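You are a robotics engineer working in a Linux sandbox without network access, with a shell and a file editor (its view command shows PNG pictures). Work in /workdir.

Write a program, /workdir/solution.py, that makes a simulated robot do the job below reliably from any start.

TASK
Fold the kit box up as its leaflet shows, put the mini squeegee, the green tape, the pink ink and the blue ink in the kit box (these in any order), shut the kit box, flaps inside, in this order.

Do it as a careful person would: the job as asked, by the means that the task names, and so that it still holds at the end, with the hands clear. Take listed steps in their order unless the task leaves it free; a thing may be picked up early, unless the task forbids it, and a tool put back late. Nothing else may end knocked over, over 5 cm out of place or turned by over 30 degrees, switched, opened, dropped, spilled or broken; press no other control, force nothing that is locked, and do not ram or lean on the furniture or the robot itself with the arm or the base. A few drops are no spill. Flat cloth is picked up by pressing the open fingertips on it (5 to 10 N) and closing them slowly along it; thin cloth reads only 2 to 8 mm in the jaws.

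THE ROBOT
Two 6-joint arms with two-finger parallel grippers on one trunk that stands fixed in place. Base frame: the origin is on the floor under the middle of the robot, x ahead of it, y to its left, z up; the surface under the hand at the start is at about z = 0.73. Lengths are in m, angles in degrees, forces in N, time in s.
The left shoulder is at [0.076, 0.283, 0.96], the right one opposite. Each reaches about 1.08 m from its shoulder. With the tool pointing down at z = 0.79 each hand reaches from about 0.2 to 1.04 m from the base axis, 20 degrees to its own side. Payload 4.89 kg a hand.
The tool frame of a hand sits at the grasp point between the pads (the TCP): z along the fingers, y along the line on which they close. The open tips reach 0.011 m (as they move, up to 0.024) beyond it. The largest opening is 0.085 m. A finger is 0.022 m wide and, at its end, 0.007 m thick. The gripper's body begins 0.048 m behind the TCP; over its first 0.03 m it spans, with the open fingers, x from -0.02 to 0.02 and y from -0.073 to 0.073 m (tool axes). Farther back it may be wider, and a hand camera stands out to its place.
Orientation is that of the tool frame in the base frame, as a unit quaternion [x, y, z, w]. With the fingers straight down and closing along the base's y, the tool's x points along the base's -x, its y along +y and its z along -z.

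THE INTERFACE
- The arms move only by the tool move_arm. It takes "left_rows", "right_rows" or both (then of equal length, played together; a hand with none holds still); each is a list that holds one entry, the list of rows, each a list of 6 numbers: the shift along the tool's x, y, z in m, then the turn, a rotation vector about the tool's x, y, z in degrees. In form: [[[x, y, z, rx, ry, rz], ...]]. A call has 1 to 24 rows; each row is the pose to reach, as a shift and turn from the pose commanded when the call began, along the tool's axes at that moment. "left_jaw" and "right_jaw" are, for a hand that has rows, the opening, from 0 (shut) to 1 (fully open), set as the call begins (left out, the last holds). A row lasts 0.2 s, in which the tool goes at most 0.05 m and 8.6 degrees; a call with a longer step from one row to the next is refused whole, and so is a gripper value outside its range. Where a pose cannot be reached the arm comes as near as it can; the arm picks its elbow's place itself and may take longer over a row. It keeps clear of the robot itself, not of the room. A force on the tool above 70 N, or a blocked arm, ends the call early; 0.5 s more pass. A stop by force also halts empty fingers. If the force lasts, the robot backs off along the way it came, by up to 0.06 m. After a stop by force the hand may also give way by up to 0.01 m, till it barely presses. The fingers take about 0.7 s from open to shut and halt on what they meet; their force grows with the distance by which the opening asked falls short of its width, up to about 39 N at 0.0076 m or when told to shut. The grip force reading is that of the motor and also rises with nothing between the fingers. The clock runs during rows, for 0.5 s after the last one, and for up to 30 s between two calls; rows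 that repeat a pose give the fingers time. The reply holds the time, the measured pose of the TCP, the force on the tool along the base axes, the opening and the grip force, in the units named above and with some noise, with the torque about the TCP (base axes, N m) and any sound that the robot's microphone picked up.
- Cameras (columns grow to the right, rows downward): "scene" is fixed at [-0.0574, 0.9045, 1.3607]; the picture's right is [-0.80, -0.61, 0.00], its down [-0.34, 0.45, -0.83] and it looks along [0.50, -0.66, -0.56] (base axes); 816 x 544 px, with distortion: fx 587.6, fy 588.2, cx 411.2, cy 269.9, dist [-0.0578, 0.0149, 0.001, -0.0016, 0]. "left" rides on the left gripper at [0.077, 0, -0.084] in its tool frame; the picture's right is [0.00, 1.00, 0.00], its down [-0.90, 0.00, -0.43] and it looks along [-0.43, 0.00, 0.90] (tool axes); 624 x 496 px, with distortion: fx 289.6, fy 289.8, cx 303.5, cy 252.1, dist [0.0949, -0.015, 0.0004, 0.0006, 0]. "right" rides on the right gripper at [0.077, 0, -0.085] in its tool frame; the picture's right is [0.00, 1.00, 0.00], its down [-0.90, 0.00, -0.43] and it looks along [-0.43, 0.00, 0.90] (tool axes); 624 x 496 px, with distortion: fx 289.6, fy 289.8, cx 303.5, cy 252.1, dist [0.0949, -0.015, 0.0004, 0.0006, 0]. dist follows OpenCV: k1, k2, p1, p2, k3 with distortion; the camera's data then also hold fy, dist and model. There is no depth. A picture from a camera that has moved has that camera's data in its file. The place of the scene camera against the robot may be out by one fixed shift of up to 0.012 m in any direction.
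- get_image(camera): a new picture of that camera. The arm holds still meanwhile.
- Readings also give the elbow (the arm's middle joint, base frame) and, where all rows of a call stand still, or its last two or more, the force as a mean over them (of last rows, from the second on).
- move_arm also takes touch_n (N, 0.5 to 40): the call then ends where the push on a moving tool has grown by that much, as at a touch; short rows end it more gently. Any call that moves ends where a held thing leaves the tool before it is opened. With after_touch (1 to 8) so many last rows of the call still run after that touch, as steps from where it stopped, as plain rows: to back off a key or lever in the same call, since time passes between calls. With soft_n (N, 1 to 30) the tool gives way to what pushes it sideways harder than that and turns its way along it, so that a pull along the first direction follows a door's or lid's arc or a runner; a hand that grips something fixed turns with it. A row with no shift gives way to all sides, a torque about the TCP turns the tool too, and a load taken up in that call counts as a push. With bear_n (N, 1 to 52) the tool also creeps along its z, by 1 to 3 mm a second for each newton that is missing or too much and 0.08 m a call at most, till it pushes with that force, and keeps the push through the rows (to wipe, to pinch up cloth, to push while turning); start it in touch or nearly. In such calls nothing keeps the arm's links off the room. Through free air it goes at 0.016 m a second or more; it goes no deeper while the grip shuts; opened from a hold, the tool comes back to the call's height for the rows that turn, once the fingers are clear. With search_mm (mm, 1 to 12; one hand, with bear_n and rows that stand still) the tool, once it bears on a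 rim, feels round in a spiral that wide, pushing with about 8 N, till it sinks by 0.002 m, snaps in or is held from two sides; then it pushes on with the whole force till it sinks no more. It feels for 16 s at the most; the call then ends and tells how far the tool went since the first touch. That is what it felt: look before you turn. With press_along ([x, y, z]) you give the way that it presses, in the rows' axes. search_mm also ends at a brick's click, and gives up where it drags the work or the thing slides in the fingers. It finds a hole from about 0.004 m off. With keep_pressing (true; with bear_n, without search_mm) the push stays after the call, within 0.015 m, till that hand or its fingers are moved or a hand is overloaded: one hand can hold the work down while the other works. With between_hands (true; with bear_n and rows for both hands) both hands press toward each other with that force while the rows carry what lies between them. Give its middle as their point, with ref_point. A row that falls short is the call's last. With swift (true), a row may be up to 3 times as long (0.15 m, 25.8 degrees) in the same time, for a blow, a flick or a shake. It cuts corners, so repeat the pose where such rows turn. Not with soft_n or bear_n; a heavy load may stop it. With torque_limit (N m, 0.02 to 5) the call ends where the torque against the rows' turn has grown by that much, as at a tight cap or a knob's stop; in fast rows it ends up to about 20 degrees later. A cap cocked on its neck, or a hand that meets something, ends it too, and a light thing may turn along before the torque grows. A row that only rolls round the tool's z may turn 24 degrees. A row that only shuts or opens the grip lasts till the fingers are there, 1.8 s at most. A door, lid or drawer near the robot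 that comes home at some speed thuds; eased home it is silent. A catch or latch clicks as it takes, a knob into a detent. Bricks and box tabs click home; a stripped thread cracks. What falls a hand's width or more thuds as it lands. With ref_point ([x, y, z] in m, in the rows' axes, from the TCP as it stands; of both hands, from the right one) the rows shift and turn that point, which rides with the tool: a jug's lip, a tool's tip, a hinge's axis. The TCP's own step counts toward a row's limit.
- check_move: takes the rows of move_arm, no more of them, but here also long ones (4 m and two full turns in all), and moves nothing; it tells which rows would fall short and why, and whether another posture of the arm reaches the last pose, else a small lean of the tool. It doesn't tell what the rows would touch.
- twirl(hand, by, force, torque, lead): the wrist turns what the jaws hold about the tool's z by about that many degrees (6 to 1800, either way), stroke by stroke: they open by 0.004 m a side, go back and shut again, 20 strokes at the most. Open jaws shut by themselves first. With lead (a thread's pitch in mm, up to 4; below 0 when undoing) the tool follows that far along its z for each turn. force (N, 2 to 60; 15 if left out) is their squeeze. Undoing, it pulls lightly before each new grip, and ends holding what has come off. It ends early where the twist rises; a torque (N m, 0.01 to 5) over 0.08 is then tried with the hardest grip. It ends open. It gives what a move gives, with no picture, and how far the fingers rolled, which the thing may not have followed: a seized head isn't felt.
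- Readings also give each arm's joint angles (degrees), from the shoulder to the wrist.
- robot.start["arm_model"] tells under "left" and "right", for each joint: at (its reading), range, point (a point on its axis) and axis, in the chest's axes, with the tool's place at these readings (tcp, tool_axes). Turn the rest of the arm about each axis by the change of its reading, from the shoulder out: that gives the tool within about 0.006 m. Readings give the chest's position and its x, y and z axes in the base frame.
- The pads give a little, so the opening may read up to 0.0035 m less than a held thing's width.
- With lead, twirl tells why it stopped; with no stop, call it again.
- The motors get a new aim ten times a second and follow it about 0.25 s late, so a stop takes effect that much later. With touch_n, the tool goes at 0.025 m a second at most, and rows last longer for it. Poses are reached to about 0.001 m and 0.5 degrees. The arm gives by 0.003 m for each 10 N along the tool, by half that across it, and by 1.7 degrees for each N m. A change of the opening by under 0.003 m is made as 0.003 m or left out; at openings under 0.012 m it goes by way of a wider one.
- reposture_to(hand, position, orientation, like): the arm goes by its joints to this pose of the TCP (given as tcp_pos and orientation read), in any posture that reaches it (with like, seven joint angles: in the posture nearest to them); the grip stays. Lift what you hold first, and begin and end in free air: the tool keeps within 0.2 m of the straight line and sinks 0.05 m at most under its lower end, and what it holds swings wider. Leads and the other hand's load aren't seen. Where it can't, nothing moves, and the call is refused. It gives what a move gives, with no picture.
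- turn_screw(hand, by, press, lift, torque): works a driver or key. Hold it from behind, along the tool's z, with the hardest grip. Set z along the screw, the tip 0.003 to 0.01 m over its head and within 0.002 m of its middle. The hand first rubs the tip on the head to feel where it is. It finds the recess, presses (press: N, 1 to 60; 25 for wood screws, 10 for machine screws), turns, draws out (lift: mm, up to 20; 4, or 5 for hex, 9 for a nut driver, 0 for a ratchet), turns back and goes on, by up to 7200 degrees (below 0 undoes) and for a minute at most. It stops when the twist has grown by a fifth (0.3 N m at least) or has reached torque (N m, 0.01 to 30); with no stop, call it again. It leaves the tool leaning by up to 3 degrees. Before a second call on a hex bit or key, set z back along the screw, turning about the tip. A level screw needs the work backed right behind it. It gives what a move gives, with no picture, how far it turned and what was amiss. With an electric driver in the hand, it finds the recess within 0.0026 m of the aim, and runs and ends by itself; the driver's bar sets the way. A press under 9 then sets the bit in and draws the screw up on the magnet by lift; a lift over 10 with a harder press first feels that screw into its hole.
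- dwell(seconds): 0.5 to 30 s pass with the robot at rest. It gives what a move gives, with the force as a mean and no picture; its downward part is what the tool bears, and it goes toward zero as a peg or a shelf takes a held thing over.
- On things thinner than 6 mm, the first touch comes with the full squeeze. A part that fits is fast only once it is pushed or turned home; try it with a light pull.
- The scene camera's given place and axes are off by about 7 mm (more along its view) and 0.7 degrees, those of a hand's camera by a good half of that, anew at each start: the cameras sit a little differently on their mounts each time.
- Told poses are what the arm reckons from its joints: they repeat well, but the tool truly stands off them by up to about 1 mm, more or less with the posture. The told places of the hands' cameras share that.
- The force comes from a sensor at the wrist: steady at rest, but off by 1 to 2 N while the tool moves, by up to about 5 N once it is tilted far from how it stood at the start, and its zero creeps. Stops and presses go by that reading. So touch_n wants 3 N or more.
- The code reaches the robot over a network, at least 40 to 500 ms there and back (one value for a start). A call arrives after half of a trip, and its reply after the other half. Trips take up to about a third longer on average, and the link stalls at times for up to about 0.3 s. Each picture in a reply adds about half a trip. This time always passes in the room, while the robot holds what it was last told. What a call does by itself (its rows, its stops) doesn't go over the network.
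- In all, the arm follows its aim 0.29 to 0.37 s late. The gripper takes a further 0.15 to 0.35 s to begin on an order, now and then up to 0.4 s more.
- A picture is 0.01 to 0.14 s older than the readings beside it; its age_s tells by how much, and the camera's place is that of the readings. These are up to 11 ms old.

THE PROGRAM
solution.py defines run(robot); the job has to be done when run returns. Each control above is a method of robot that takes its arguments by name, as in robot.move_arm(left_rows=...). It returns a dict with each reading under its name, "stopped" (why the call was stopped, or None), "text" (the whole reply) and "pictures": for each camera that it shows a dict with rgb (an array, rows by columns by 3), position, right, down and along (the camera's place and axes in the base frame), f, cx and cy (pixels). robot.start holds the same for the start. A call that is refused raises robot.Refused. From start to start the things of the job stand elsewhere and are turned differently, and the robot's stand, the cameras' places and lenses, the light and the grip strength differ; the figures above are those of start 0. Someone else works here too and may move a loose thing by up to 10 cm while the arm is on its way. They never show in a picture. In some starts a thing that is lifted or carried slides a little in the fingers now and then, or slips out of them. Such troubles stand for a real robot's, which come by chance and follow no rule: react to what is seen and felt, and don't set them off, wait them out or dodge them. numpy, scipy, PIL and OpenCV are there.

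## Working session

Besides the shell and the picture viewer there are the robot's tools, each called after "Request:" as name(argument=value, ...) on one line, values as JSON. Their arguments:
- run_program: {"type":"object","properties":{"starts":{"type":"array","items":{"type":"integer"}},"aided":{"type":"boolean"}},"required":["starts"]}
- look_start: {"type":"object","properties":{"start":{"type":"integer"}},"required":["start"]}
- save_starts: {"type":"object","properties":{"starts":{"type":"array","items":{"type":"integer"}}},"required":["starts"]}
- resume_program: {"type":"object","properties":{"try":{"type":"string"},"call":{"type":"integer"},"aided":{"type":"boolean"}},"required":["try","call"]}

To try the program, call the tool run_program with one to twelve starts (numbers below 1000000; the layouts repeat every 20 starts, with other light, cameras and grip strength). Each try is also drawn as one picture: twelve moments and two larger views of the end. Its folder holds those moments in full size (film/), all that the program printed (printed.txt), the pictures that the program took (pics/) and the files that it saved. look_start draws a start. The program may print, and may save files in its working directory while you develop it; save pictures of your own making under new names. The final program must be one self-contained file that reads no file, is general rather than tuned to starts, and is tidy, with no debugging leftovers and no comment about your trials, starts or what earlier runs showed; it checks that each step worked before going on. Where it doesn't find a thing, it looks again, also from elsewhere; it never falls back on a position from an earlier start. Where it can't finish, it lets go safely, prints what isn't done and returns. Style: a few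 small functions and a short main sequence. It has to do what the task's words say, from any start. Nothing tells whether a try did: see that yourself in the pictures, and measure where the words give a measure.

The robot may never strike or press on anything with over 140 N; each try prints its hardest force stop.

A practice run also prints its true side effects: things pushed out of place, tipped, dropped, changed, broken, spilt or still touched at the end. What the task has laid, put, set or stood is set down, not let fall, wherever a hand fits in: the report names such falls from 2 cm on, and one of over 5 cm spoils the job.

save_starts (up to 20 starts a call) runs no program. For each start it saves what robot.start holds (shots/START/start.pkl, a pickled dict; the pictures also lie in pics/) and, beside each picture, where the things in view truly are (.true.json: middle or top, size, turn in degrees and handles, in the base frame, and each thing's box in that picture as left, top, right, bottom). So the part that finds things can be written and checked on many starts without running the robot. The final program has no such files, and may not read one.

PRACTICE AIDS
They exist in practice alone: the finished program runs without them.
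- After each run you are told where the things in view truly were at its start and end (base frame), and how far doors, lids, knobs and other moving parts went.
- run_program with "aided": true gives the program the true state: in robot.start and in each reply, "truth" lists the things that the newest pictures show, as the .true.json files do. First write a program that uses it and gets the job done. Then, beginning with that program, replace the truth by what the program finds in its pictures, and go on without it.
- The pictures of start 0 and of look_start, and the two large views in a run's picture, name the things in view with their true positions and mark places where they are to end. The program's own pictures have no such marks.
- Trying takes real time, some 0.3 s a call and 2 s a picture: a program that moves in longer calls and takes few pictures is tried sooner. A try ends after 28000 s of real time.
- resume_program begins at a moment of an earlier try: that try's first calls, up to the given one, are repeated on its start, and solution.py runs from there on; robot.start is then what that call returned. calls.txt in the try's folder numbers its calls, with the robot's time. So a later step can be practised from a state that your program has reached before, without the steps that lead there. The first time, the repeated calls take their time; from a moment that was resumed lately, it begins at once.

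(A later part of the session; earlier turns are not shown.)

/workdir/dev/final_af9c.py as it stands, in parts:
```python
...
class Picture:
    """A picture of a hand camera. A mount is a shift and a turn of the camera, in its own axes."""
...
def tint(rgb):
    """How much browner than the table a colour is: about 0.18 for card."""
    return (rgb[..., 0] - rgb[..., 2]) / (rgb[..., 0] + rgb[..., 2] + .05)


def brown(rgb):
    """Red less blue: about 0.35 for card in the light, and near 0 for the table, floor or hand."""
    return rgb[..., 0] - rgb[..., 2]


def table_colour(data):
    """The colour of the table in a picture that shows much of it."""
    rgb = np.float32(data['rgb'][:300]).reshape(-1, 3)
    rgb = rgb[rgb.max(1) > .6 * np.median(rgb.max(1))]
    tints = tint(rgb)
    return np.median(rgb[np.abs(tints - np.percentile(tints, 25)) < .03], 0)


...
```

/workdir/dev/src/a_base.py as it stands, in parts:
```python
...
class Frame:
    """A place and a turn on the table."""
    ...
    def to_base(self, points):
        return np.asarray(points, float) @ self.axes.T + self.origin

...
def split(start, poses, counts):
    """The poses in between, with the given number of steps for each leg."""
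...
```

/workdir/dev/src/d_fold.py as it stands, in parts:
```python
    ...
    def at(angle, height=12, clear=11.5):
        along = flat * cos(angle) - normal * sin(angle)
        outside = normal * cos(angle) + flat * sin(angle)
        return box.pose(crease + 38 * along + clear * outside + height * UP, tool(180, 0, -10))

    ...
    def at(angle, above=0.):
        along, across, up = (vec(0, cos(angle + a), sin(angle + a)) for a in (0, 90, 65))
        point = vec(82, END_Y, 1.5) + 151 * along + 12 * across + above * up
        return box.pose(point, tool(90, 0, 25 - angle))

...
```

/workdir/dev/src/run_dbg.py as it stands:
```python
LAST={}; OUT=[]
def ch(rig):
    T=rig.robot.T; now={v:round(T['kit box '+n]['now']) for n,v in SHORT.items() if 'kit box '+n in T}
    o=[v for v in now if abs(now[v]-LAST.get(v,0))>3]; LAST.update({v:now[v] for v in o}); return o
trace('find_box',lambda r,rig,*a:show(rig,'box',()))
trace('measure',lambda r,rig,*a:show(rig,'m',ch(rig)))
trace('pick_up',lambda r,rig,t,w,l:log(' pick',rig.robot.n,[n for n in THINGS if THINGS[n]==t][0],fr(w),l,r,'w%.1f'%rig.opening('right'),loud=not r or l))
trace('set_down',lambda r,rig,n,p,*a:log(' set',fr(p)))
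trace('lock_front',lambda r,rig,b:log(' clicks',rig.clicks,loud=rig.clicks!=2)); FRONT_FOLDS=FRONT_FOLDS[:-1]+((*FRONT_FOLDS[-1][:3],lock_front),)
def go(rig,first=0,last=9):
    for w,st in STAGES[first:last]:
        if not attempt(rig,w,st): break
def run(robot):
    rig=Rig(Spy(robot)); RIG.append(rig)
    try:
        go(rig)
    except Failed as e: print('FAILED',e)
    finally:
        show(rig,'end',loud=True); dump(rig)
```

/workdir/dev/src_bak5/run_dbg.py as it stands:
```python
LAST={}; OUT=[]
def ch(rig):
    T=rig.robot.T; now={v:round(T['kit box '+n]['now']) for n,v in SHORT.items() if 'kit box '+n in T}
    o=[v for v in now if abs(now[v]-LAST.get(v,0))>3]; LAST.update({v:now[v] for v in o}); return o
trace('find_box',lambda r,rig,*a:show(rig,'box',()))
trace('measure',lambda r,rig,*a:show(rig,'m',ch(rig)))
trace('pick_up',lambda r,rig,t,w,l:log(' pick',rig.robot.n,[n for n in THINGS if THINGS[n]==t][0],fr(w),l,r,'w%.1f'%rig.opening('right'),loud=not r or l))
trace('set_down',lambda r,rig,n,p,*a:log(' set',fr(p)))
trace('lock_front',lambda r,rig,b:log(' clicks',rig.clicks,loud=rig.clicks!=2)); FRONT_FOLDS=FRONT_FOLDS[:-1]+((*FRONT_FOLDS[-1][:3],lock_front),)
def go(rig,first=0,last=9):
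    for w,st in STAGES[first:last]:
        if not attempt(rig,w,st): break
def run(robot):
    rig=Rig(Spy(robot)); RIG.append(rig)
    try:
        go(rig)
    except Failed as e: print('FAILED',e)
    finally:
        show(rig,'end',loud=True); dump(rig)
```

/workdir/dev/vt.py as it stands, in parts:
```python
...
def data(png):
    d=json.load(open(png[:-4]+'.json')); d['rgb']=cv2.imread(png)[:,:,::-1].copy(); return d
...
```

```bash
cd /workdir/runs/104_start249; ls pics | grep -v json | tr '\n' ' '; echo; grep -n "get_image" calls.txt | tail -40 | cut -c1-140; cat /tmp/mos.py; cat /tmp/audit.py; ls /workdir/dev
```

```text
000_left.png 000_right.png 000_scene.png 006_right.png 009_right.png 011_right.png 014_right.png 016_right.png 023_right.png 025_right.png 046_right.png 049_right.png 068_right.png 070_right.png 078_right.png 095_right.png 117_right.png 124_right.png 131_right.png 154_right.png 200_right.png 207_right.png 209_right.png 220_right.png 222_right.png 229_right.png 235_right.png 242_right.png 257_right.png 277_right.png 282_right.png 284_left.png 286_right.png 288_right.png 292_right.png 302_right.png 304_right.png 307_right.png 318_right.png 320_right.png 323_right.png 334_right.png 336_right.png 339_right.png 346_right.png 348_right.png 351_right.png 357_right.png 359_right.png 362_right.png 369_right.png 371_right.png 374_right.png 377_right.png 387_right.png 390_right.png 393_right.png 399_right.png 401_right.png 404_right.png 415_right.png 417_right.png 419_right.png 438_right.png 440_right.png 447_right.png 466_right.png 468_right.png 475_right.png 494_right.png 496_right.png 
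242:242 521.6 s get_image
244:244 523.1 s get_image
246:246 526.9 s get_image
249:249 530.5 s get_image
259:259 550.4 s get_image
261:261 554.1 s get_image
264:264 558.0 s get_image
274:274 579.0 s get_image
276:276 582.7 s get_image
279:279 586.5 s get_image
289:289 606.3 s get_image
291:291 610.0 s get_image
294:294 614.3 s get_image
300:300 623.3 s get_image
302:302 627.0 s get_image
305:305 631.3 s get_image
311:311 640.3 s get_image
313:313 644.1 s get_image
316:316 648.6 s get_image
322:322 657.6 s get_image
324:324 661.4 s get_image
327:327 665.8 s get_image
330:330 667.6 s get_image
340:340 686.3 s get_image
342:342 690.1 s get_image
345:345 694.5 s get_image
351:351 703.4 s get_image
353:353 707.2 s get_image
356:356 710.8 s get_image
366:366 730.3 s get_image
368:368 734.2 s get_image
370:370 738.3 s get_image
388:388 776.8 s get_image
390:390 780.5 s get_image
397:397 792.4 s get_image
415:415 832.9 s get_image
417:417 836.7 s get_image
424:424 848.6 s get_image
442:442 889.3 s get_image
444:444 893.1 s get_image
import sys, glob, cv2, numpy as np
def pics(d):
    gi=[int(l.split()[0]) for l in open(d+'/calls.txt') if 'get_image' in l]
    fs=[f for f in sorted(glob.glob(d+'/pics/*.png')) if not f.split('/')[-1].startswith('000')]
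    assert len(gi)==len(fs),(len(gi),len(fs))
    return list(zip(gi,fs))
def tile(c,f,w=270):
    im=cv2.imread(f); im=cv2.resize(im,(w,int(w*496/624)),interpolation=cv2.INTER_AREA)
    cv2.putText(im,f.split('/')[0][-3:]+' c%d'%c,(4,18),0,.6,(0,0,255),2); return im
def rows(out,spec,n,w=270):
    R=[]
    for d,a,b in spec:
        T=[tile(c,f,w) for c,f in pics(d) if a<=c<=b]
        while len(T)%n: T.append(np.zeros_like(T[0]))
        R+= [np.hstack(T[i:i+n]) for i in range(0,len(T),n)]
    cv2.imwrite(out,np.vstack(R))
def dw(d): return [int(l.split()[0]) for l in open(d+'/calls.txt') if 'dwell' in l]
if __name__=='__main__':
    rows('/tmp/sides.png',[(d,dw(d)[0]-12,dw(d)[2]+5) for d in ('089_start214','090_start200','090_start207')],4,330)
    rows('/tmp/packs.png',[('088_start212',345,377),('089_start218',378,409),('090_start201',314,345)],4,330)
    rows('/tmp/aside.png',[('090_start204',18,72)],5,290)
import sys, glob
import numpy as np
for d in sorted(sum((glob.glob(p+'_*') for p in sys.argv[1:]),[])):
    calls=[l.split() for l in open(d+'/calls.txt')]
    kinds=[c[3] for c in calls]
    dw=[i for i,k in enumerate(kinds) if k=='dwell']
    out=[]
    for i,k in enumerate(kinds):
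        if k=='get_image' and 'check_move' in kinds[max(0,i-3):i]:
            j=kinds.index('get_image',i+1)
            out.append(j-i)
    print(d,'dwells',len(dw),'calls per transfer (10 plain, 9 left the fingers, 8 empty grip):',out)
build.sh
dims.py
endpics.py
ev_things.py
final_af9c.py
final_v2.py
final_v3.py
layouts.py
lib0.py
lib1.py
lib2.py
lib3.py
margins.py
mosaic.py
pry.py
res.py
run_dbg.py
src
src_bak1
src_bak2
src_bak3
src_bak4
src_bak5
sub.py
t1.py
t2.py
t3.py
t4.py
t_slide.py
things.py
util.py
vt.py
```

View /workdir/runs/104_start249/pics/284_left.png

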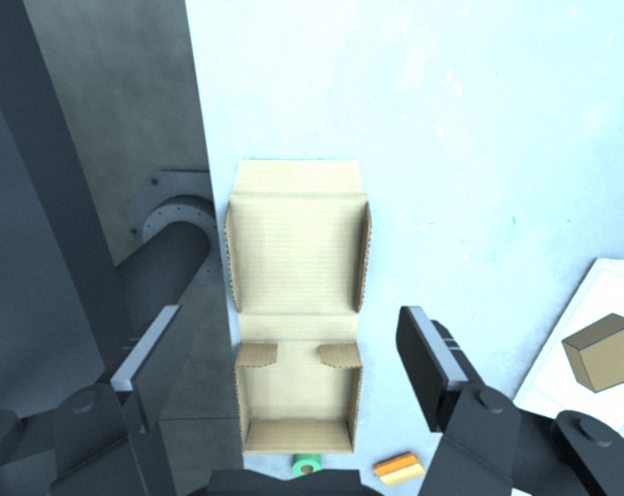

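```bash
cd /workdir/dev; cat margins.py; cat util.py; cat run_dbg.py; cat vt.py; ls src; cat ../runs/104_start249/pics/284_left.json
```

```text
import json,glob,numpy as np,pickle,re
exec(open('/workdir/solution.py').read())
from layouts import things
def leaf(s):
    T=things(s)
    if 'box leaflet' in T: return T['box leaflet']
    for f in glob.glob('/workdir/runs/0[5-8]*/log.pkl'):
        if int(re.search(r'start(\d+)',f).group(1))%20==s:
            for n,c,T in pickle.load(open(f,'rb'))[0]:
                if 'box leaflet' in T: return T['box leaflet']
for s in range(20):
    k=things(s)['kit box']; b=Frame(1000*k['centre'][0],1000*k['centre'][1],k['yaw']); l=leaf(s)
    if l is None: l=dict(centre=(2,0),yaw=0,size=(.4,.2))
    L=Frame(1000*l['centre'][0],1000*l['centre'][1],l['yaw']); sz=500*np.array(l['size'][:2])
    def d(p): q=np.abs(L.to_local(p)[:2])-sz; return np.linalg.norm(np.maximum(q,0))+min(q.max(),0)
    out=[]
    for side in (1,-1):
        n=b.to_base((-91*side,-159.6,0)); c=b.to_base((66*side,352.8,0))
        out.append(f"nook({n[0]:.0f},{n[1]:.0f}) d{d(n):.0f} corner({c[0]:.0f},{c[1]:.0f}) d{d(c):.0f}")
    P=b.to_base(BLANK)
    print(s,f"box({b.origin[0]:.0f},{b.origin[1]:.0f},{b.yaw:.0f}) minx{P[:,0].min():.0f} gap{min(map(d,P)):.0f} | side finger d{min(d(FRONT_SPOT.to_base((150,0,0))),d(LID_SPOT.to_base((140,215,0)))):.0f} |",' || '.join(out))
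print(l)
import numpy as np, cv2, json
def load(path):
    c=json.load(open(path[:-4]+'.json')); c={k:(np.array(v) if isinstance(v,list) else v) for k,v in c.items()}
    c['rgb']=cv2.imread(path)[:,:,::-1].copy(); return c
def project(c,P):
    P=np.asarray(P,float); d=P-c['position']
    z=d@c['along']; x=d@c['right']/z; y=d@c['down']/z
    k1,k2,p1,p2,k3=c['dist']; r2=x*x+y*y; s=1+k1*r2+k2*r2*r2+k3*r2**3
    xd=x*s+2*p1*x*y+p2*(r2+2*x*x); yd=y*s+p1*(r2+2*y*y)+2*p2*x*y
    uv=np.stack([c['f']*xd+c['cx'],c['fy']*yd+c['cy']],-1)
    uv[(z<=0)|(r2>2.5)]=-1e4
    return uv
def ortho(c,o,yaw,xr,yr,z,res):
    # rows: box y (descending), cols: box x
    X,Y=np.meshgrid(np.arange(xr[0],xr[1],res),np.arange(yr[1],yr[0],-res))
    a=np.radians(yaw);P=np.stack([o[0]+X*np.cos(a)-Y*np.sin(a),o[1]+X*np.sin(a)+Y*np.cos(a),X*0+z],-1)
    uv=project(c,P).astype(np.float32)
    return cv2.remap(c['rgb'],uv[...,0],uv[...,1],cv2.INTER_CUBIC)
LAST={}
def ch(rig):
    T=rig.robot.T; now={v:round(T['kit box '+n]['now']) for n,v in SHORT.items() if 'kit box '+n in T}
    o=[v for v in now if abs(now[v]-LAST.get(v,0))>3]; LAST.update({v:now[v] for v in o}); return o
trace('find_box',lambda r,rig,*a:show(rig,'box',()))
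trace('measure',lambda r,rig,*a:show(rig,'m',ch(rig)))
trace('pick_up',lambda r,rig,s,n:print(' pick',n,fr(s.things[n]),r,'w%.1f'%rig.opening('right')))
trace('set_down',lambda r,rig,n,p,*a:print(' set',fr(p)))
def run(robot):
    rig=Rig(Spy(robot))
    try:
        for st in STAGES: st(rig)
    except Failed as e: print('FAILED',e)
    show(rig,'end'); dump(rig)
import json,glob,pickle,sys,numpy as np,cv2
sys.path.insert(0,'/workdir/dev'); from mosaic import mosaic
for f in ('a_base','b_see','c_find','d_fold','e_move'):
    try: exec(open(f'/workdir/dev/src/{f}.py').read())
    except FileNotFoundError: pass
np.set_printoptions(precision=2,suppress=True,linewidth=200)
def data(png):
    d=json.load(open(png[:-4]+'.json')); d['rgb']=cv2.imread(png)[:,:,::-1].copy(); return d
def pics(run,cam='right'): return [data(f) for f in sorted(glob.glob(f'/workdir/runs/{run}/pics/*_{cam}.png'))[1:]]
def u8(rgb,k=140): return np.clip(rgb[...,::-1]*k,0,255).astype(np.uint8)
def truebox(T):
    P={'kit box':(0,0),'kit box lid':(0,226.05),'kit box inner wall':(0,-169.8),'kit box lid flap':(0,332.5),'kit box front wall':(0,-115.75),'kit box back wall':(0,115.65),'kit box wall top':(0,-143.2),'kit box left side':(-110.7,0),'kit box right side':(110.7,0)}
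    a=np.array([P[n] for n in P if n in T],float); b=np.array([T[n]['centre'][:2] for n in P if n in T])*1000
    za=a@[1,1j]; zb=b@[1,1j]; r=((zb-zb.mean())*np.conj(za-za.mean())).sum(); r/=abs(r); o=zb.mean()-r*za.mean()
    return Frame(o.real,o.imag,np.degrees(np.angle(r)))
def load(run):
    log,mount,white=pickle.load(open(f'/workdir/runs/{run}/log.pkl','rb')); out=[]
    files=sorted(f for f in glob.glob(f'/workdir/runs/{run}/pics/*.png') if not f.split('/')[-1].startswith('000'))
    for f,(n,cam,T) in zip(files,log): p=Picture(data(f),mount[cam],white[cam]); p.n=n; p.T=T; p.cam=cam; p.file=f; out.append(p)
    return out
def tbox(p):
    k=p.T['kit box']; return Frame(k['centre'][0]*1000,k['centre'][1]*1000,k['yaw'])
def overlay(p,box,edges,search=6):
    im=u8(p.rgb); pts,n=edge_points(edges); f=find_edges(p,box,pts,n,search)
    for u in p.project(box.to_base(pts)): cv2.circle(im,tuple(np.int32(u)),1,(0,0,255),-1)
    for u in f[2]: cv2.circle(im,tuple(np.int32(u)),1,(0,255,0),-1)
    cv2.putText(im,str(p.n),(4,16),0,.6,(0,255,255),2)
    return im
a_base.py
b_see.py
c_find.py
d_fold.py
dev_aided.py
e_move.py
f_main.py
run_dbg.py
{"position": [0.3955, 0.4218, 1.0672], "right": [0.9999, 0.0102, 0.0035], "down": [0.0076, -0.9004, 0.435], "along": [0.0076, -0.435, -0.9005], "f": 289.6, "cx": 303.5, "cy": 252.1, "fy": 289.8, "dist": [0.0949, -0.015, 0.0004, 0.0006, 0], "model": "radial", "age_s": 0.04}
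```

```bash
cd /workdir/dev; cat > /tmp/left1.py <<'E'
import sys,glob,json
sys.path.insert(0,'/workdir/dev')
exec(open('/workdir/dev/vt.py').read())
exec(open('/workdir/dev/src/f_main.py').read())
box=Frame(399,23,0)
rows=[]
for d in sorted(glob.glob('/workdir/runs/*_start*')):
    n=int(d.split('/')[-1][:3])
    if n<80: continue
    fs=sorted(glob.glob(d+'/pics/*_left.png'))[1:]
    if not fs: continue
    D=data(fs[0])
    if abs(D['position'][1]-.42)>.03: continue
    w=table_colour(D); p=Picture(D,np.zeros(6),w)
    box=Frame(D['position'][0]*1000,D['position'][1]*1000-400,0)
    c=p.at(box.to_base(np.linspace((-50,250,3),(50,250,3),20))[None])[0]
    clip=(D['rgb'][:300].max(-1)>=254).mean()
    print(d.split('/')[-1],len(fs),'white',w,'card raw',np.median(c*w,0).round(),'tint %.3f brown %.3f'%(np.median(tint(c)),np.median(brown(c))),'clip %.2f'%clip)
E
python3 /tmp/left1.py
```

```text
083_start60 4 white [140. 139. 140.] card raw [165. 139. 107.] tint 0.205 brown 0.409 clip 0.00
083_start61 4 white [134. 145. 148.] card raw [139. 126.  98.] tint 0.217 brown 0.378 clip 0.00
083_start62 4 white [156. 154. 150.] card raw [197. 164. 125.] tint 0.198 brown 0.425 clip 0.00
083_start63 4 white [201. 194. 192.] card raw [221. 181. 141.] tint 0.192 brown 0.361 clip 0.00
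083_start64 4 white [191. 188. 177.] card raw [191. 158. 114.] tint 0.207 brown 0.348 clip 0.00
083_start65 4 white [162. 156. 148.] card raw [194. 157. 117.] tint 0.200 brown 0.400 clip 0.00
083_start66 4 white [149. 147. 139.] card raw [174. 146. 107.] tint 0.201 brown 0.394 clip 0.00
083_start67 4 white [255. 254. 240.] card raw [255. 219. 159.] tint 0.196 brown 0.335 clip 0.47
087_start24 4 white [219. 220. 212.] card raw [210. 178. 135.] tint 0.199 brown 0.328 clip 0.00
087_start35 4 white [179. 173. 170.] card raw [200. 162. 122.] tint 0.213 brown 0.402 clip 0.00
088_start208 4 white [226. 226. 218.] card raw [230. 194. 146.] tint 0.202 brown 0.348 clip 0.04
088_start209 4 white [225. 212. 206.] card raw [245. 195. 149.] tint 0.194 brown 0.359 clip 0.01
088_start210 4 white [165. 161. 155.] card raw [178. 146. 110.] tint 0.200 brown 0.366 clip 0.00
088_start211 4 white [158. 161. 156.] card raw [175. 151. 111.] tint 0.211 brown 0.396 clip 0.00
088_start212 4 white [181. 186. 185.] card raw [197. 170. 133.] tint 0.198 brown 0.364 clip 0.00
088_start213 4 white [189. 189. 184.] card raw [214. 182. 140.] tint 0.189 brown 0.365 clip 0.00
089_start214 4 white [168. 161. 157.] card raw [191. 156. 116.] tint 0.206 brown 0.396 clip 0.00
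089_start215 4 white [168. 168. 154.] card raw [189. 160. 111.] tint 0.211 brown 0.393 clip 0.00
089_start216 4 white [214. 216. 204.] card raw [223. 193. 143.] tint 0.192 brown 0.343 clip 0.00
089_start217 4 white [218. 221. 214.] card raw [236. 203. 156.] tint 0.189 brown 0.354 clip 0.00
089_start218 4 white [207. 206. 201.] card raw [224. 189. 145.] tint 0.190 brown 0.353 clip 0.00
089_start219 4 white [150. 147. 137.] card raw [170. 140.  98.] tint 0.216 brown 0.404 clip 0.00
090_start200 4 white [182. 187. 184.] card raw [202. 175. 137.] tint 0.193 brown 0.365 clip 0.00
090_start201 4 white [200. 194. 193.] card raw [201. 165. 129.] tint 0.199 brown 0.339 clip 0.00
090_start202 4 white [179. 181. 177.] card raw [209. 180. 139.] tint 0.192 brown 0.382 clip 0.00
090_start203 4 white [165. 171. 179.] card raw [184. 161. 131.] tint 0.203 brown 0.386 clip 0.00
090_start204 4 white [167. 163. 157.] card raw [168. 139. 100.] tint 0.218 brown 0.367 clip 0.00
090_start205 4 white [158. 154. 146.] card raw [169. 140. 102.] tint 0.205 brown 0.371 clip 0.00
090_start206 4 white [170. 181. 192.] card raw [189. 170. 143.] tint 0.189 brown 0.361 clip 0.00
090_start207 4 white [206. 217. 212.] card raw [206. 183. 141.] tint 0.193 brown 0.333 clip 0.00
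099_start220 4 white [226. 243. 248.] card raw [238. 221. 179.] tint 0.181 brown 0.327 clip 0.19
099_start222 4 white [140. 148. 150.] card raw [170. 152. 119.] tint 0.204 brown 0.420 clip 0.00
099_start225 4 white [182. 174. 159.] card raw [190. 153. 108.] tint 0.206 brown 0.364 clip 0.00
099_start226 4 white [153. 154. 155.] card raw [163. 138. 107.] tint 0.207 brown 0.370 clip 0.00
099_start227 4 white [219. 212. 199.] card raw [243. 200. 147.] tint 0.193 brown 0.366 clip 0.05
099_start229 4 white [195. 202. 206.] card raw [230. 203. 165.] tint 0.190 brown 0.387 clip 0.00
099_start230 4 white [150. 152. 149.] card raw [174. 149. 111.] tint 0.211 brown 0.413 clip 0.00
099_start232 4 white [162. 159. 156.] card raw [186. 154. 116.] tint 0.205 brown 0.401 clip 0.00
099_start234 4 white [255. 255. 246.] card raw [255. 231. 173.] tint 0.168 brown 0.294 clip 0.44
099_start236 4 white [243. 247. 241.] card raw [255. 228. 177.] tint 0.172 brown 0.313 clip 0.20
104_start240 4 white [161. 152. 137.] card raw [184. 147. 101.] tint 0.214 brown 0.408 clip 0.00
104_start241 4 white [185. 183. 182.] card raw [192. 160. 124.] tint 0.197 brown 0.349 clip 0.00
104_start242 4 white [190. 191. 188.] card raw [215. 183. 141.] tint 0.198 brown 0.378 clip 0.00
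104_start243 4 white [190. 186. 189.] card raw [206. 171. 136.] tint 0.198 brown 0.365 clip 0.00
104_start244 4 white [223. 228. 234.] card raw [221. 191. 155.] tint 0.193 brown 0.323 clip 0.00
104_start245 4 white [165. 160. 149.] card raw [170. 138.  98.] tint 0.215 brown 0.370 clip 0.00
104_start246 4 white [165. 164. 167.] card raw [176. 148. 117.] tint 0.204 brown 0.368 clip 0.00
104_start247 4 white [199. 194. 189.] card raw [204. 168. 129.] tint 0.194 brown 0.342 clip 0.00
104_start248 4 white [198. 201. 196.] card raw [222. 191. 146.] tint 0.195 brown 0.371 clip 0.00
104_start249 1 white [225. 255. 255.] card raw [242. 254. 225.] tint 0.095 brown 0.190 clip 0.53
```

Request:
save_starts(starts=[1000,1001,1002,1003,1004,1005,1006,1007,1008,1009,1010,1011,1012,1013,1014,1015,1016,1017,1018,1019])

```text
shots/1000: start.pkl, pics/000_scene.true.json, pics/000_right.true.json, pics/000_left.true.json
shots/1001: start.pkl, pics/000_scene.true.json, pics/000_right.true.json, pics/000_left.true.json
shots/1002: start.pkl, pics/000_scene.true.json, pics/000_right.true.json, pics/000_left.true.json
shots/1003: start.pkl, pics/000_scene.true.json, pics/000_right.true.json, pics/000_left.true.json
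shots/1004: start.pkl, pics/000_scene.true.json, pics/000_right.true.json, pics/000_left.true.json
shots/1005: start.pkl, pics/000_scene.true.json, pics/000_right.true.json, pics/000_left.true.json
shots/1006: start.pkl, pics/000_scene.true.json, pics/000_right.true.json, pics/000_left.true.json
shots/1007: start.pkl, pics/000_scene.true.json, pics/000_right.true.json, pics/000_left.true.json
shots/1008: start.pkl, pics/000_scene.true.json, pics/000_right.true.json, pics/000_left.true.json
shots/1009: start.pkl, pics/000_scene.true.json, pics/000_right.true.json, pics/000_left.true.json
shots/1010: start.pkl, pics/000_scene.true.json, pics/000_right.true.json, pics/000_left.true.json
shots/1011: start.pkl, pics/000_scene.true.json, pics/000_right.true.json, pics/000_left.true.json
shots/1012: start.pkl, pics/000_scene.true.json, pics/000_right.true.json, pics/000_left.true.json
shots/1013: start.pkl, pics/000_scene.true.json, pics/000_right.true.json, pics/000_left.true.json
shots/1014: start.pkl, pics/000_scene.true.json, pics/000_right.true.json, pics/000_left.true.json
shots/1015: start.pkl, pics/000_scene.true.json, pics/000_right.true.json, pics/000_left.true.json
shots/1016: start.pkl, pics/000_scene.true.json, pics/000_right.true.json, pics/000_left.true.json
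shots/1017: start.pkl, pics/000_scene.true.json, pics/000_right.true.json, pics/000_left.true.json
shots/1018: start.pkl, pics/000_scene.true.json, pics/000_right.true.json, pics/000_left.true.json
shots/1019: start.pkl, pics/000_scene.true.json, pics/000_right.true.json, pics/000_left.true.json
```

```bash
cd /workdir/runs; cat > /tmp/expo.py <<'E'
import cv2,numpy as np,glob
T=[]
for f in ['104_start249/pics/000_left.png','104_start249/pics/284_left.png','104_start249/pics/000_right.png','104_start249/pics/006_right.png','083_start67/pics/000_left.png','099_start234/pics/000_left.png']:
    T.append(cv2.resize(cv2.imread(f),(416,331)))
cv2.imwrite('/tmp/e.png',np.vstack([np.hstack(T[:3]),np.hstack(T[3:])]))
E
python3 /tmp/expo.py
```

```text
(no output)
```

View /tmp/e.png

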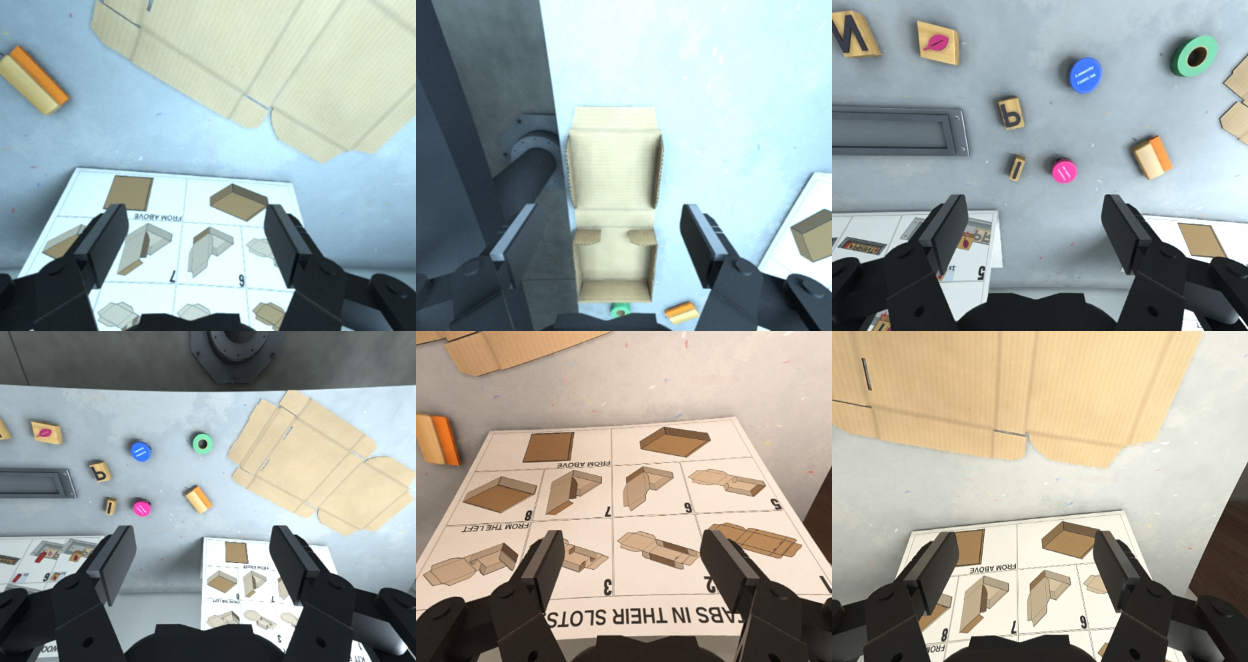

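```bash
cd /workdir/dev; cat > /tmp/expo2.py <<'E'
import sys,glob,json
exec(open('/workdir/dev/vt.py').read())
for run in ('104_start249','104_start240'):
    for f in sorted(glob.glob(f'/workdir/runs/{run}/pics/*.png'))[:42:2]+sorted(glob.glob(f'/workdir/runs/{run}/pics/*left.png')):
        if 'scene' in f: continue
        im=cv2.imread(f)[:,:,::-1].astype(float)
        print(run[-3:],f[-13:-4],'mean %.0f'%im.mean(),'lin %.3f'%((im/255)**2.2).mean(),'p95 %.0f'%np.percentile(im.mean(-1),95),end=' | ')
    print()
print()
for d in sorted(glob.glob('/workdir/runs/*_start*')):
    n=int(d.split('/')[-1][:3])
    if n<83 or 91<=n<=98 or 100<=n<=103: continue
    fs=sorted(glob.glob(d+'/pics/*_right.png'))[1:]
    if len(fs)<30: continue
    D=data(fs[0]); w=table_colour(D)
    cl=[(cv2.imread(f)[:330].max(-1)>=253).mean() for f in fs]
    print(d.split('/')[-1][4:],w,'b/r %.2f'%(w[2]/w[0]),'clip max %.2f at %s'%(max(cl),fs[int(np.argmax(cl))][-13:-10]))
E
python3 /tmp/expo2.py
```

```text
249 /000_left mean 178 lin 0.538 p95 248 | 249 009_right mean 149 lin 0.438 p95 251 | 249 014_right mean 140 lin 0.400 p95 247 | 249 023_right mean 149 lin 0.414 p95 247 | 249 046_right mean 152 lin 0.433 p95 253 | 249 068_right mean 153 lin 0.436 p95 253 | 249 078_right mean 139 lin 0.380 p95 247 | 249 117_right mean 132 lin 0.349 p95 245 | 249 131_right mean 143 lin 0.410 p95 253 | 249 200_right mean 134 lin 0.362 p95 248 | 249 209_right mean 149 lin 0.436 p95 254 | 249 222_right mean 137 lin 0.373 p95 244 | 249 235_right mean 139 lin 0.385 p95 251 | 249 257_right mean 141 lin 0.394 p95 253 | 249 282_right mean 131 lin 0.358 p95 244 | 249 286_right mean 141 lin 0.411 p95 252 | 249 292_right mean 145 lin 0.408 p95 247 | 249 304_right mean 140 lin 0.372 p95 250 | 249 318_right mean 136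 lin 0.384 p95 249 | 249 323_right mean 168 lin 0.507 p95 254 | 249 /000_left mean 178 lin 0.538 p95 248 | 249 /284_left mean 162 lin 0.498 p95 250 | 
240 /000_left mean 115 lin 0.212 p95 189 | 240 008_right mean 118 lin 0.222 p95 193 | 240 014_right mean 110 lin 0.208 p95 186 | 240 023_right mean 127 lin 0.260 p95 203 | 240 030_right mean 126 lin 0.244 p95 157 | 240 046_right mean 124 lin 0.248 p95 202 | 240 068_right mean 114 lin 0.211 p95 189 | 240 093_right mean 111 lin 0.201 p95 168 | 240 118_right mean 109 lin 0.197 p95 169 | 240 149_right mean 108 lin 0.190 p95 167 | 240 200_right mean 115 lin 0.213 p95 190 | 240 214_right mean 123 lin 0.244 p95 202 | 240 222_right mean 114 lin 0.214 p95 181 | 240 236_right mean 116 lin 0.220 p95 183 | 240 267_right mean 113 lin 0.212 p95 182 | 240 /274_left mean 115 lin 0.214 p95 178 | 240 /298_left mean 113 lin 0.207 p95 178 | 240 /315_left mean 108 lin 0.185 p95 170 | 240 /328_left mean 103 lin 0.169 p95 161 | 240 332_right mean 124 lin 0.250 p95 205 | 240 /000_left mean 115 lin 0.212 p95 189 | 240 /274_left mean 115 lin 0.214 p95 178 | 240 /298_left mean 113 lin 0.207 p95 178 | 240 /315_left mean 108 lin 0.185 p95 170 | 240 /328_left mean 103 lin 0.169 p95 161 | 

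start60 [167. 164. 169.] b/r 1.01 clip max 0.01 at 398
start61 [147. 146. 137.] b/r 0.93 clip max 0.00 at 379
start62 [177. 173. 170.] b/r 0.96 clip max 0.01 at 418
start63 [164. 168. 174.] b/r 1.06 clip max 0.01 at 409
start64 [147. 138. 133.] b/r 0.90 clip max 0.01 at 321
start65 [154. 154. 150.] b/r 0.97 clip max 0.00 at 378
start66 [146. 151. 148.] b/r 1.01 clip max 0.02 at 445
start67 [179. 179. 173.] b/r 0.97 clip max 0.04 at 088
start24 [186. 181. 172.] b/r 0.92 clip max 0.26 at 239
start35 [176. 178. 178.] b/r 1.01 clip max 0.05 at 410
start208 [151. 149. 143.] b/r 0.95 clip max 0.01 at 396
start209 [156. 156. 158.] b/r 1.01 clip max 0.01 at 251
start210 [141. 136. 133.] b/r 0.94 clip max 0.01 at 311
start211 [174. 169. 159.] b/r 0.91 clip max 0.01 at 413
start212 [138. 141. 139.] b/r 1.01 clip max 0.00 at 378
start213 [171. 176. 175.] b/r 1.02 clip max 0.04 at 370
start214 [164. 154. 148.] b/r 0.90 clip max 0.02 at 144
start215 [136. 135. 123.] b/r 0.90 clip max 0.00 at 393
start216 [154. 146. 133.] b/r 0.86 clip max 0.03 at 398
start217 [142. 141. 136.] b/r 0.96 clip max 0.01 at 415
start218 [161. 158. 150.] b/r 0.93 clip max 0.01 at 167
start219 [149. 144. 133.] b/r 0.89 clip max 0.00 at 378
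start200 [132. 133. 133.] b/r 1.01 clip max 0.00 at 230
start201 [176. 165. 160.] b/r 0.91 clip max 0.08 at 213
start202 [193. 197. 199.] b/r 1.03 clip max 0.14 at 066
start203 [126. 131. 138.] b/r 1.10 clip max 0.01 at 410
start204 [130. 130. 122.] b/r 0.94 clip max 0.00 at 444
start205 [157. 155. 148.] b/r 0.94 clip max 0.01 at 350
start206 [138. 141. 148.] b/r 1.07 clip max 0.00 at 397
start207 [144. 147. 140.] b/r 0.97 clip max 0.01 at 025
start220 [201. 187. 179.] b/r 0.89 clip max 0.24 at 141
start222 [165. 167. 163.] b/r 0.99 clip max 0.00 at 373
start225 [157. 154. 140.] b/r 0.89 clip max 0.05 at 014
start226 [128. 131. 129.] b/r 1.01 clip max 0.01 at 431
start227 [140. 137. 128.] b/r 0.91 clip max 0.00 at 352
start229 [187. 196. 205.] b/r 1.10 clip max 0.02 at 363
start230 [126. 125. 121.] b/r 0.96 clip max 0.00 at 398
start232 [159. 157. 148.] b/r 0.93 clip max 0.01 at 433
start234 [184. 195. 195.] b/r 1.06 clip max 0.29 at 011
start236 [166. 163. 161.] b/r 0.97 clip max 0.02 at 334
start240 [163. 147. 127.] b/r 0.78 clip max 0.02 at 382
start241 [143. 143. 140.] b/r 0.98 clip max 0.01 at 389
start242 [164. 170. 169.] b/r 1.03 clip max 0.01 at 385
start243 [148. 143. 140.] b/r 0.95 clip max 0.01 at 215
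start244 [138. 139. 136.] b/r 0.99 clip max 0.00 at 424
start245 [129. 124. 112.] b/r 0.87 clip max 0.00 at 361
start246 [125. 126. 129.] b/r 1.03 clip max 0.00 at 352
start247 [177. 175. 169.] b/r 0.95 clip max 0.09 at 384
start248 [174. 177. 174.] b/r 1.00 clip max 0.02 at 377
start249 [186. 205. 214.] b/r 1.15 clip max 0.40 at 419
```

Request:
save_starts(starts=[1020,1021,1022,1023,1024,1025,1026,1027,1028,1029,1030,1031,1032,1033,1034,1035,1036,1037,1038,1039])

```text
shots/1020: start.pkl, pics/000_scene.true.json, pics/000_right.true.json, pics/000_left.true.json
shots/1021: start.pkl, pics/000_scene.true.json, pics/000_right.true.json, pics/000_left.true.json
shots/1022: start.pkl, pics/000_scene.true.json, pics/000_right.true.json, pics/000_left.true.json
shots/1023: start.pkl, pics/000_scene.true.json, pics/000_right.true.json, pics/000_left.true.json
shots/1024: start.pkl, pics/000_scene.true.json, pics/000_right.true.json, pics/000_left.true.json
shots/1025: start.pkl, pics/000_scene.true.json, pics/000_right.true.json, pics/000_left.true.json
shots/1026: start.pkl, pics/000_scene.true.json, pics/000_right.true.json, pics/000_left.true.json
shots/1027: start.pkl, pics/000_scene.true.json, pics/000_right.true.json, pics/000_left.true.json
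shots/1028: start.pkl, pics/000_scene.true.json, pics/000_right.true.json, pics/000_left.true.json
shots/1029: start.pkl, pics/000_scene.true.json, pics/000_right.true.json, pics/000_left.true.json
shots/1030: start.pkl, pics/000_scene.true.json, pics/000_right.true.json, pics/000_left.true.json
shots/1031: start.pkl, pics/000_scene.true.json, pics/000_right.true.json, pics/000_left.true.json
shots/1032: start.pkl, pics/000_scene.true.json, pics/000_right.true.json, pics/000_left.true.json
shots/1033: start.pkl, pics/000_scene.true.json, pics/000_right.true.json, pics/000_left.true.json
shots/1034: start.pkl, pics/000_scene.true.json, pics/000_right.true.json, pics/000_left.true.json
shots/1035: start.pkl, pics/000_scene.true.json, pics/000_right.true.json, pics/000_left.true.json
shots/1036: start.pkl, pics/000_scene.true.json, pics/000_right.true.json, pics/000_left.true.json
shots/1037: start.pkl, pics/000_scene.true.json, pics/000_right.true.json, pics/000_left.true.json
shots/1038: start.pkl, pics/000_scene.true.json, pics/000_right.true.json, pics/000_left.true.json
shots/1039: start.pkl, pics/000_scene.true.json, pics/000_right.true.json, pics/000_left.true.json
```

Request:
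save_starts(starts=[1040,1041,1042,1043,1044,1045,1046,1047,1048,1049,1050,1051,1052,1053,1054,1055,1056,1057,1058,1059])

```text
shots/1040: start.pkl, pics/000_scene.true.json, pics/000_right.true.json, pics/000_left.true.json
shots/1041: start.pkl, pics/000_scene.true.json, pics/000_right.true.json, pics/000_left.true.json
shots/1042: start.pkl, pics/000_scene.true.json, pics/000_right.true.json, pics/000_left.true.json
shots/1043: start.pkl, pics/000_scene.true.json, pics/000_right.true.json, pics/000_left.true.json
shots/1044: start.pkl, pics/000_scene.true.json, pics/000_right.true.json, pics/000_left.true.json
shots/1045: start.pkl, pics/000_scene.true.json, pics/000_right.true.json, pics/000_left.true.json
shots/1046: start.pkl, pics/000_scene.true.json, pics/000_right.true.json, pics/000_left.true.json
shots/1047: start.pkl, pics/000_scene.true.json, pics/000_right.true.json, pics/000_left.true.json
shots/1048: start.pkl, pics/000_scene.true.json, pics/000_right.true.json, pics/000_left.true.json
shots/1049: start.pkl, pics/000_scene.true.json, pics/000_right.true.json, pics/000_left.true.json
shots/1050: start.pkl, pics/000_scene.true.json, pics/000_right.true.json, pics/000_left.true.json
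shots/1051: start.pkl, pics/000_scene.true.json, pics/000_right.true.json, pics/000_left.true.json
shots/1052: start.pkl, pics/000_scene.true.json, pics/000_right.true.json, pics/000_left.true.json
shots/1053: start.pkl, pics/000_scene.true.json, pics/000_right.true.json, pics/000_left.true.json
shots/1054: start.pkl, pics/000_scene.true.json, pics/000_right.true.json, pics/000_left.true.json
shots/1055: start.pkl, pics/000_scene.true.json, pics/000_right.true.json, pics/000_left.true.json
shots/1056: start.pkl, pics/000_scene.true.json, pics/000_right.true.json, pics/000_left.true.json
shots/1057: start.pkl, pics/000_scene.true.json, pics/000_right.true.json, pics/000_left.true.json
shots/1058: start.pkl, pics/000_scene.true.json, pics/000_right.true.json, pics/000_left.true.json
shots/1059: start.pkl, pics/000_scene.true.json, pics/000_right.true.json, pics/000_left.true.json
```

Request:
save_starts(starts=[1060,1061,1062,1063,1064,1065,1066,1067,1068,1069,1070,1071,1072,1073,1074,1075,1076,1077,1078,1079])

```text
shots/1060: start.pkl, pics/000_scene.true.json, pics/000_right.true.json, pics/000_left.true.json
shots/1061: start.pkl, pics/000_scene.true.json, pics/000_right.true.json, pics/000_left.true.json
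shots/1062: start.pkl, pics/000_scene.true.json, pics/000_right.true.json, pics/000_left.true.json
shots/1063: start.pkl, pics/000_scene.true.json, pics/000_right.true.json, pics/000_left.true.json
shots/1064: start.pkl, pics/000_scene.true.json, pics/000_right.true.json, pics/000_left.true.json
shots/1065: start.pkl, pics/000_scene.true.json, pics/000_right.true.json, pics/000_left.true.json
shots/1066: start.pkl, pics/000_scene.true.json, pics/000_right.true.json, pics/000_left.true.json
shots/1067: start.pkl, pics/000_scene.true.json, pics/000_right.true.json, pics/000_left.true.json
shots/1068: start.pkl, pics/000_scene.true.json, pics/000_right.true.json, pics/000_left.true.json
shots/1069: start.pkl, pics/000_scene.true.json, pics/000_right.true.json, pics/000_left.true.json
shots/1070: start.pkl, pics/000_scene.true.json, pics/000_right.true.json, pics/000_left.true.json
shots/1071: start.pkl, pics/000_scene.true.json, pics/000_right.true.json, pics/000_left.true.json
shots/1072: start.pkl, pics/000_scene.true.json, pics/000_right.true.json, pics/000_left.true.json
shots/1073: start.pkl, pics/000_scene.true.json, pics/000_right.true.json, pics/000_left.true.json
shots/1074: start.pkl, pics/000_scene.true.json, pics/000_right.true.json, pics/000_left.true.json
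shots/1075: start.pkl, pics/000_scene.true.json, pics/000_right.true.json, pics/000_left.true.json
shots/1076: start.pkl, pics/000_scene.true.json, pics/000_right.true.json, pics/000_left.true.json
shots/1077: start.pkl, pics/000_scene.true.json, pics/000_right.true.json, pics/000_left.true.json
shots/1078: start.pkl, pics/000_scene.true.json, pics/000_right.true.json, pics/000_left.true.json
shots/1079: start.pkl, pics/000_scene.true.json, pics/000_right.true.json, pics/000_left.true.json
```

Request:
save_starts(starts=[1080,1081,1082,1083,1084,1085,1086,1087,1088,1089,1090,1091,1092,1093,1094,1095,1096,1097,1098,1099])

```text
shots/1080: start.pkl, pics/000_scene.true.json, pics/000_right.true.json, pics/000_left.true.json
shots/1081: start.pkl, pics/000_scene.true.json, pics/000_right.true.json, pics/000_left.true.json
shots/1082: start.pkl, pics/000_scene.true.json, pics/000_right.true.json, pics/000_left.true.json
shots/1083: start.pkl, pics/000_scene.true.json, pics/000_right.true.json, pics/000_left.true.json
shots/1084: start.pkl, pics/000_scene.true.json, pics/000_right.true.json, pics/000_left.true.json
shots/1085: start.pkl, pics/000_scene.true.json, pics/000_right.true.json, pics/000_left.true.json
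shots/1086: start.pkl, pics/000_scene.true.json, pics/000_right.true.json, pics/000_left.true.json
shots/1087: start.pkl, pics/000_scene.true.json, pics/000_right.true.json, pics/000_left.true.json
shots/1088: start.pkl, pics/000_scene.true.json, pics/000_right.true.json, pics/000_left.true.json
shots/1089: start.pkl, pics/000_scene.true.json, pics/000_right.true.json, pics/000_left.true.json
shots/1090: start.pkl, pics/000_scene.true.json, pics/000_right.true.json, pics/000_left.true.json
shots/1091: start.pkl, pics/000_scene.true.json, pics/000_right.true.json, pics/000_left.true.json
shots/1092: start.pkl, pics/000_scene.true.json, pics/000_right.true.json, pics/000_left.true.json
shots/1093: start.pkl, pics/000_scene.true.json, pics/000_right.true.json, pics/000_left.true.json
shots/1094: start.pkl, pics/000_scene.true.json, pics/000_right.true.json, pics/000_left.true.json
shots/1095: start.pkl, pics/000_scene.true.json, pics/000_right.true.json, pics/000_left.true.json
shots/1096: start.pkl, pics/000_scene.true.json, pics/000_right.true.json, pics/000_left.true.json
shots/1097: start.pkl, pics/000_scene.true.json, pics/000_right.true.json, pics/000_left.true.json
shots/1098: start.pkl, pics/000_scene.true.json, pics/000_right.true.json, pics/000_left.true.json
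shots/1099: start.pkl, pics/000_scene.true.json, pics/000_right.true.json, pics/000_left.true.json
```

Request:
save_starts(starts=[1100,1101,1102,1103,1104,1105,1106,1107,1108,1109,1110,1111,1112,1113,1114,1115,1116,1117,1118,1119])

```text
shots/1100: start.pkl, pics/000_scene.true.json, pics/000_right.true.json, pics/000_left.true.json
shots/1101: start.pkl, pics/000_scene.true.json, pics/000_right.true.json, pics/000_left.true.json
shots/1102: start.pkl, pics/000_scene.true.json, pics/000_right.true.json, pics/000_left.true.json
shots/1103: start.pkl, pics/000_scene.true.json, pics/000_right.true.json, pics/000_left.true.json
shots/1104: start.pkl, pics/000_scene.true.json, pics/000_right.true.json, pics/000_left.true.json
shots/1105: start.pkl, pics/000_scene.true.json, pics/000_right.true.json, pics/000_left.true.json
shots/1106: start.pkl, pics/000_scene.true.json, pics/000_right.true.json, pics/000_left.true.json
shots/1107: start.pkl, pics/000_scene.true.json, pics/000_right.true.json, pics/000_left.true.json
shots/1108: start.pkl, pics/000_scene.true.json, pics/000_right.true.json, pics/000_left.true.json
shots/1109: start.pkl, pics/000_scene.true.json, pics/000_right.true.json, pics/000_left.true.json
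shots/1110: start.pkl, pics/000_scene.true.json, pics/000_right.true.json, pics/000_left.true.json
shots/1111: start.pkl, pics/000_scene.true.json, pics/000_right.true.json, pics/000_left.true.json
shots/1112: start.pkl, pics/000_scene.true.json, pics/000_right.true.json, pics/000_left.true.json
shots/1113: start.pkl, pics/000_scene.true.json, pics/000_right.true.json, pics/000_left.true.json
shots/1114: start.pkl, pics/000_scene.true.json, pics/000_right.true.json, pics/000_left.true.json
shots/1115: start.pkl, pics/000_scene.true.json, pics/000_right.true.json, pics/000_left.true.json
shots/1116: start.pkl, pics/000_scene.true.json, pics/000_right.true.json, pics/000_left.true.json
shots/1117: start.pkl, pics/000_scene.true.json, pics/000_right.true.json, pics/000_left.true.json
shots/1118: start.pkl, pics/000_scene.true.json, pics/000_right.true.json, pics/000_left.true.json
shots/1119: start.pkl, pics/000_scene.true.json, pics/000_right.true.json, pics/000_left.true.json
```

Request:
save_starts(starts=[1120,1121,1122,1123,1124,1125,1126,1127,1128,1129,1130,1131,1132,1133,1134,1135,1136,1137,1138,1139])

```text
shots/1120: start.pkl, pics/000_scene.true.json, pics/000_right.true.json, pics/000_left.true.json
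shots/1121: start.pkl, pics/000_scene.true.json, pics/000_right.true.json, pics/000_left.true.json
shots/1122: start.pkl, pics/000_scene.true.json, pics/000_right.true.json, pics/000_left.true.json
shots/1123: start.pkl, pics/000_scene.true.json, pics/000_right.true.json, pics/000_left.true.json
shots/1124: start.pkl, pics/000_scene.true.json, pics/000_right.true.json, pics/000_left.true.json
shots/1125: start.pkl, pics/000_scene.true.json, pics/000_right.true.json, pics/000_left.true.json
shots/1126: start.pkl, pics/000_scene.true.json, pics/000_right.true.json, pics/000_left.true.json
shots/1127: start.pkl, pics/000_scene.true.json, pics/000_right.true.json, pics/000_left.true.json
shots/1128: start.pkl, pics/000_scene.true.json, pics/000_right.true.json, pics/000_left.true.json
shots/1129: start.pkl, pics/000_scene.true.json, pics/000_right.true.json, pics/000_left.true.json
shots/1130: start.pkl, pics/000_scene.true.json, pics/000_right.true.json, pics/000_left.true.json
shots/1131: start.pkl, pics/000_scene.true.json, pics/000_right.true.json, pics/000_left.true.json
shots/1132: start.pkl, pics/000_scene.true.json, pics/000_right.true.json, pics/000_left.true.json
shots/1133: start.pkl, pics/000_scene.true.json, pics/000_right.true.json, pics/000_left.true.json
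shots/1134: start.pkl, pics/000_scene.true.json, pics/000_right.true.json, pics/000_left.true.json
shots/1135: start.pkl, pics/000_scene.true.json, pics/000_right.true.json, pics/000_left.true.json
shots/1136: start.pkl, pics/000_scene.true.json, pics/000_right.true.json, pics/000_left.true.json
shots/1137: start.pkl, pics/000_scene.true.json, pics/000_right.true.json, pics/000_left.true.json
shots/1138: start.pkl, pics/000_scene.true.json, pics/000_right.true.json, pics/000_left.true.json
shots/1139: start.pkl, pics/000_scene.true.json, pics/000_right.true.json, pics/000_left.true.json
```

Request:
save_starts(starts=[1140,1141,1142,1143,1144,1145,1146,1147,1148,1149,1150,1151,1152,1153,1154,1155,1156,1157,1158,1159])

```text
shots/1140: start.pkl, pics/000_scene.true.json, pics/000_right.true.json, pics/000_left.true.json
shots/1141: start.pkl, pics/000_scene.true.json, pics/000_right.true.json, pics/000_left.true.json
shots/1142: start.pkl, pics/000_scene.true.json, pics/000_right.true.json, pics/000_left.true.json
shots/1143: start.pkl, pics/000_scene.true.json, pics/000_right.true.json, pics/000_left.true.json
shots/1144: start.pkl, pics/000_scene.true.json, pics/000_right.true.json, pics/000_left.true.json
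shots/1145: start.pkl, pics/000_scene.true.json, pics/000_right.true.json, pics/000_left.true.json
shots/1146: start.pkl, pics/000_scene.true.json, pics/000_right.true.json, pics/000_left.true.json
shots/1147: start.pkl, pics/000_scene.true.json, pics/000_right.true.json, pics/000_left.true.json
shots/1148: start.pkl, pics/000_scene.true.json, pics/000_right.true.json, pics/000_left.true.json
shots/1149: start.pkl, pics/000_scene.true.json, pics/000_right.true.json, pics/000_left.true.json
shots/1150: start.pkl, pics/000_scene.true.json, pics/000_right.true.json, pics/000_left.true.json
shots/1151: start.pkl, pics/000_scene.true.json, pics/000_right.true.json, pics/000_left.true.json
shots/1152: start.pkl, pics/000_scene.true.json, pics/000_right.true.json, pics/000_left.true.json
shots/1153: start.pkl, pics/000_scene.true.json, pics/000_right.true.json, pics/000_left.true.json
shots/1154: start.pkl, pics/000_scene.true.json, pics/000_right.true.json, pics/000_left.true.json
shots/1155: start.pkl, pics/000_scene.true.json, pics/000_right.true.json, pics/000_left.true.json
shots/1156: start.pkl, pics/000_scene.true.json, pics/000_right.true.json, pics/000_left.true.json
shots/1157: start.pkl, pics/000_scene.true.json, pics/000_right.true.json, pics/000_left.true.json
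shots/1158: start.pkl, pics/000_scene.true.json, pics/000_right.true.json, pics/000_left.true.json
shots/1159: start.pkl, pics/000_scene.true.json, pics/000_right.true.json, pics/000_left.true.json
```

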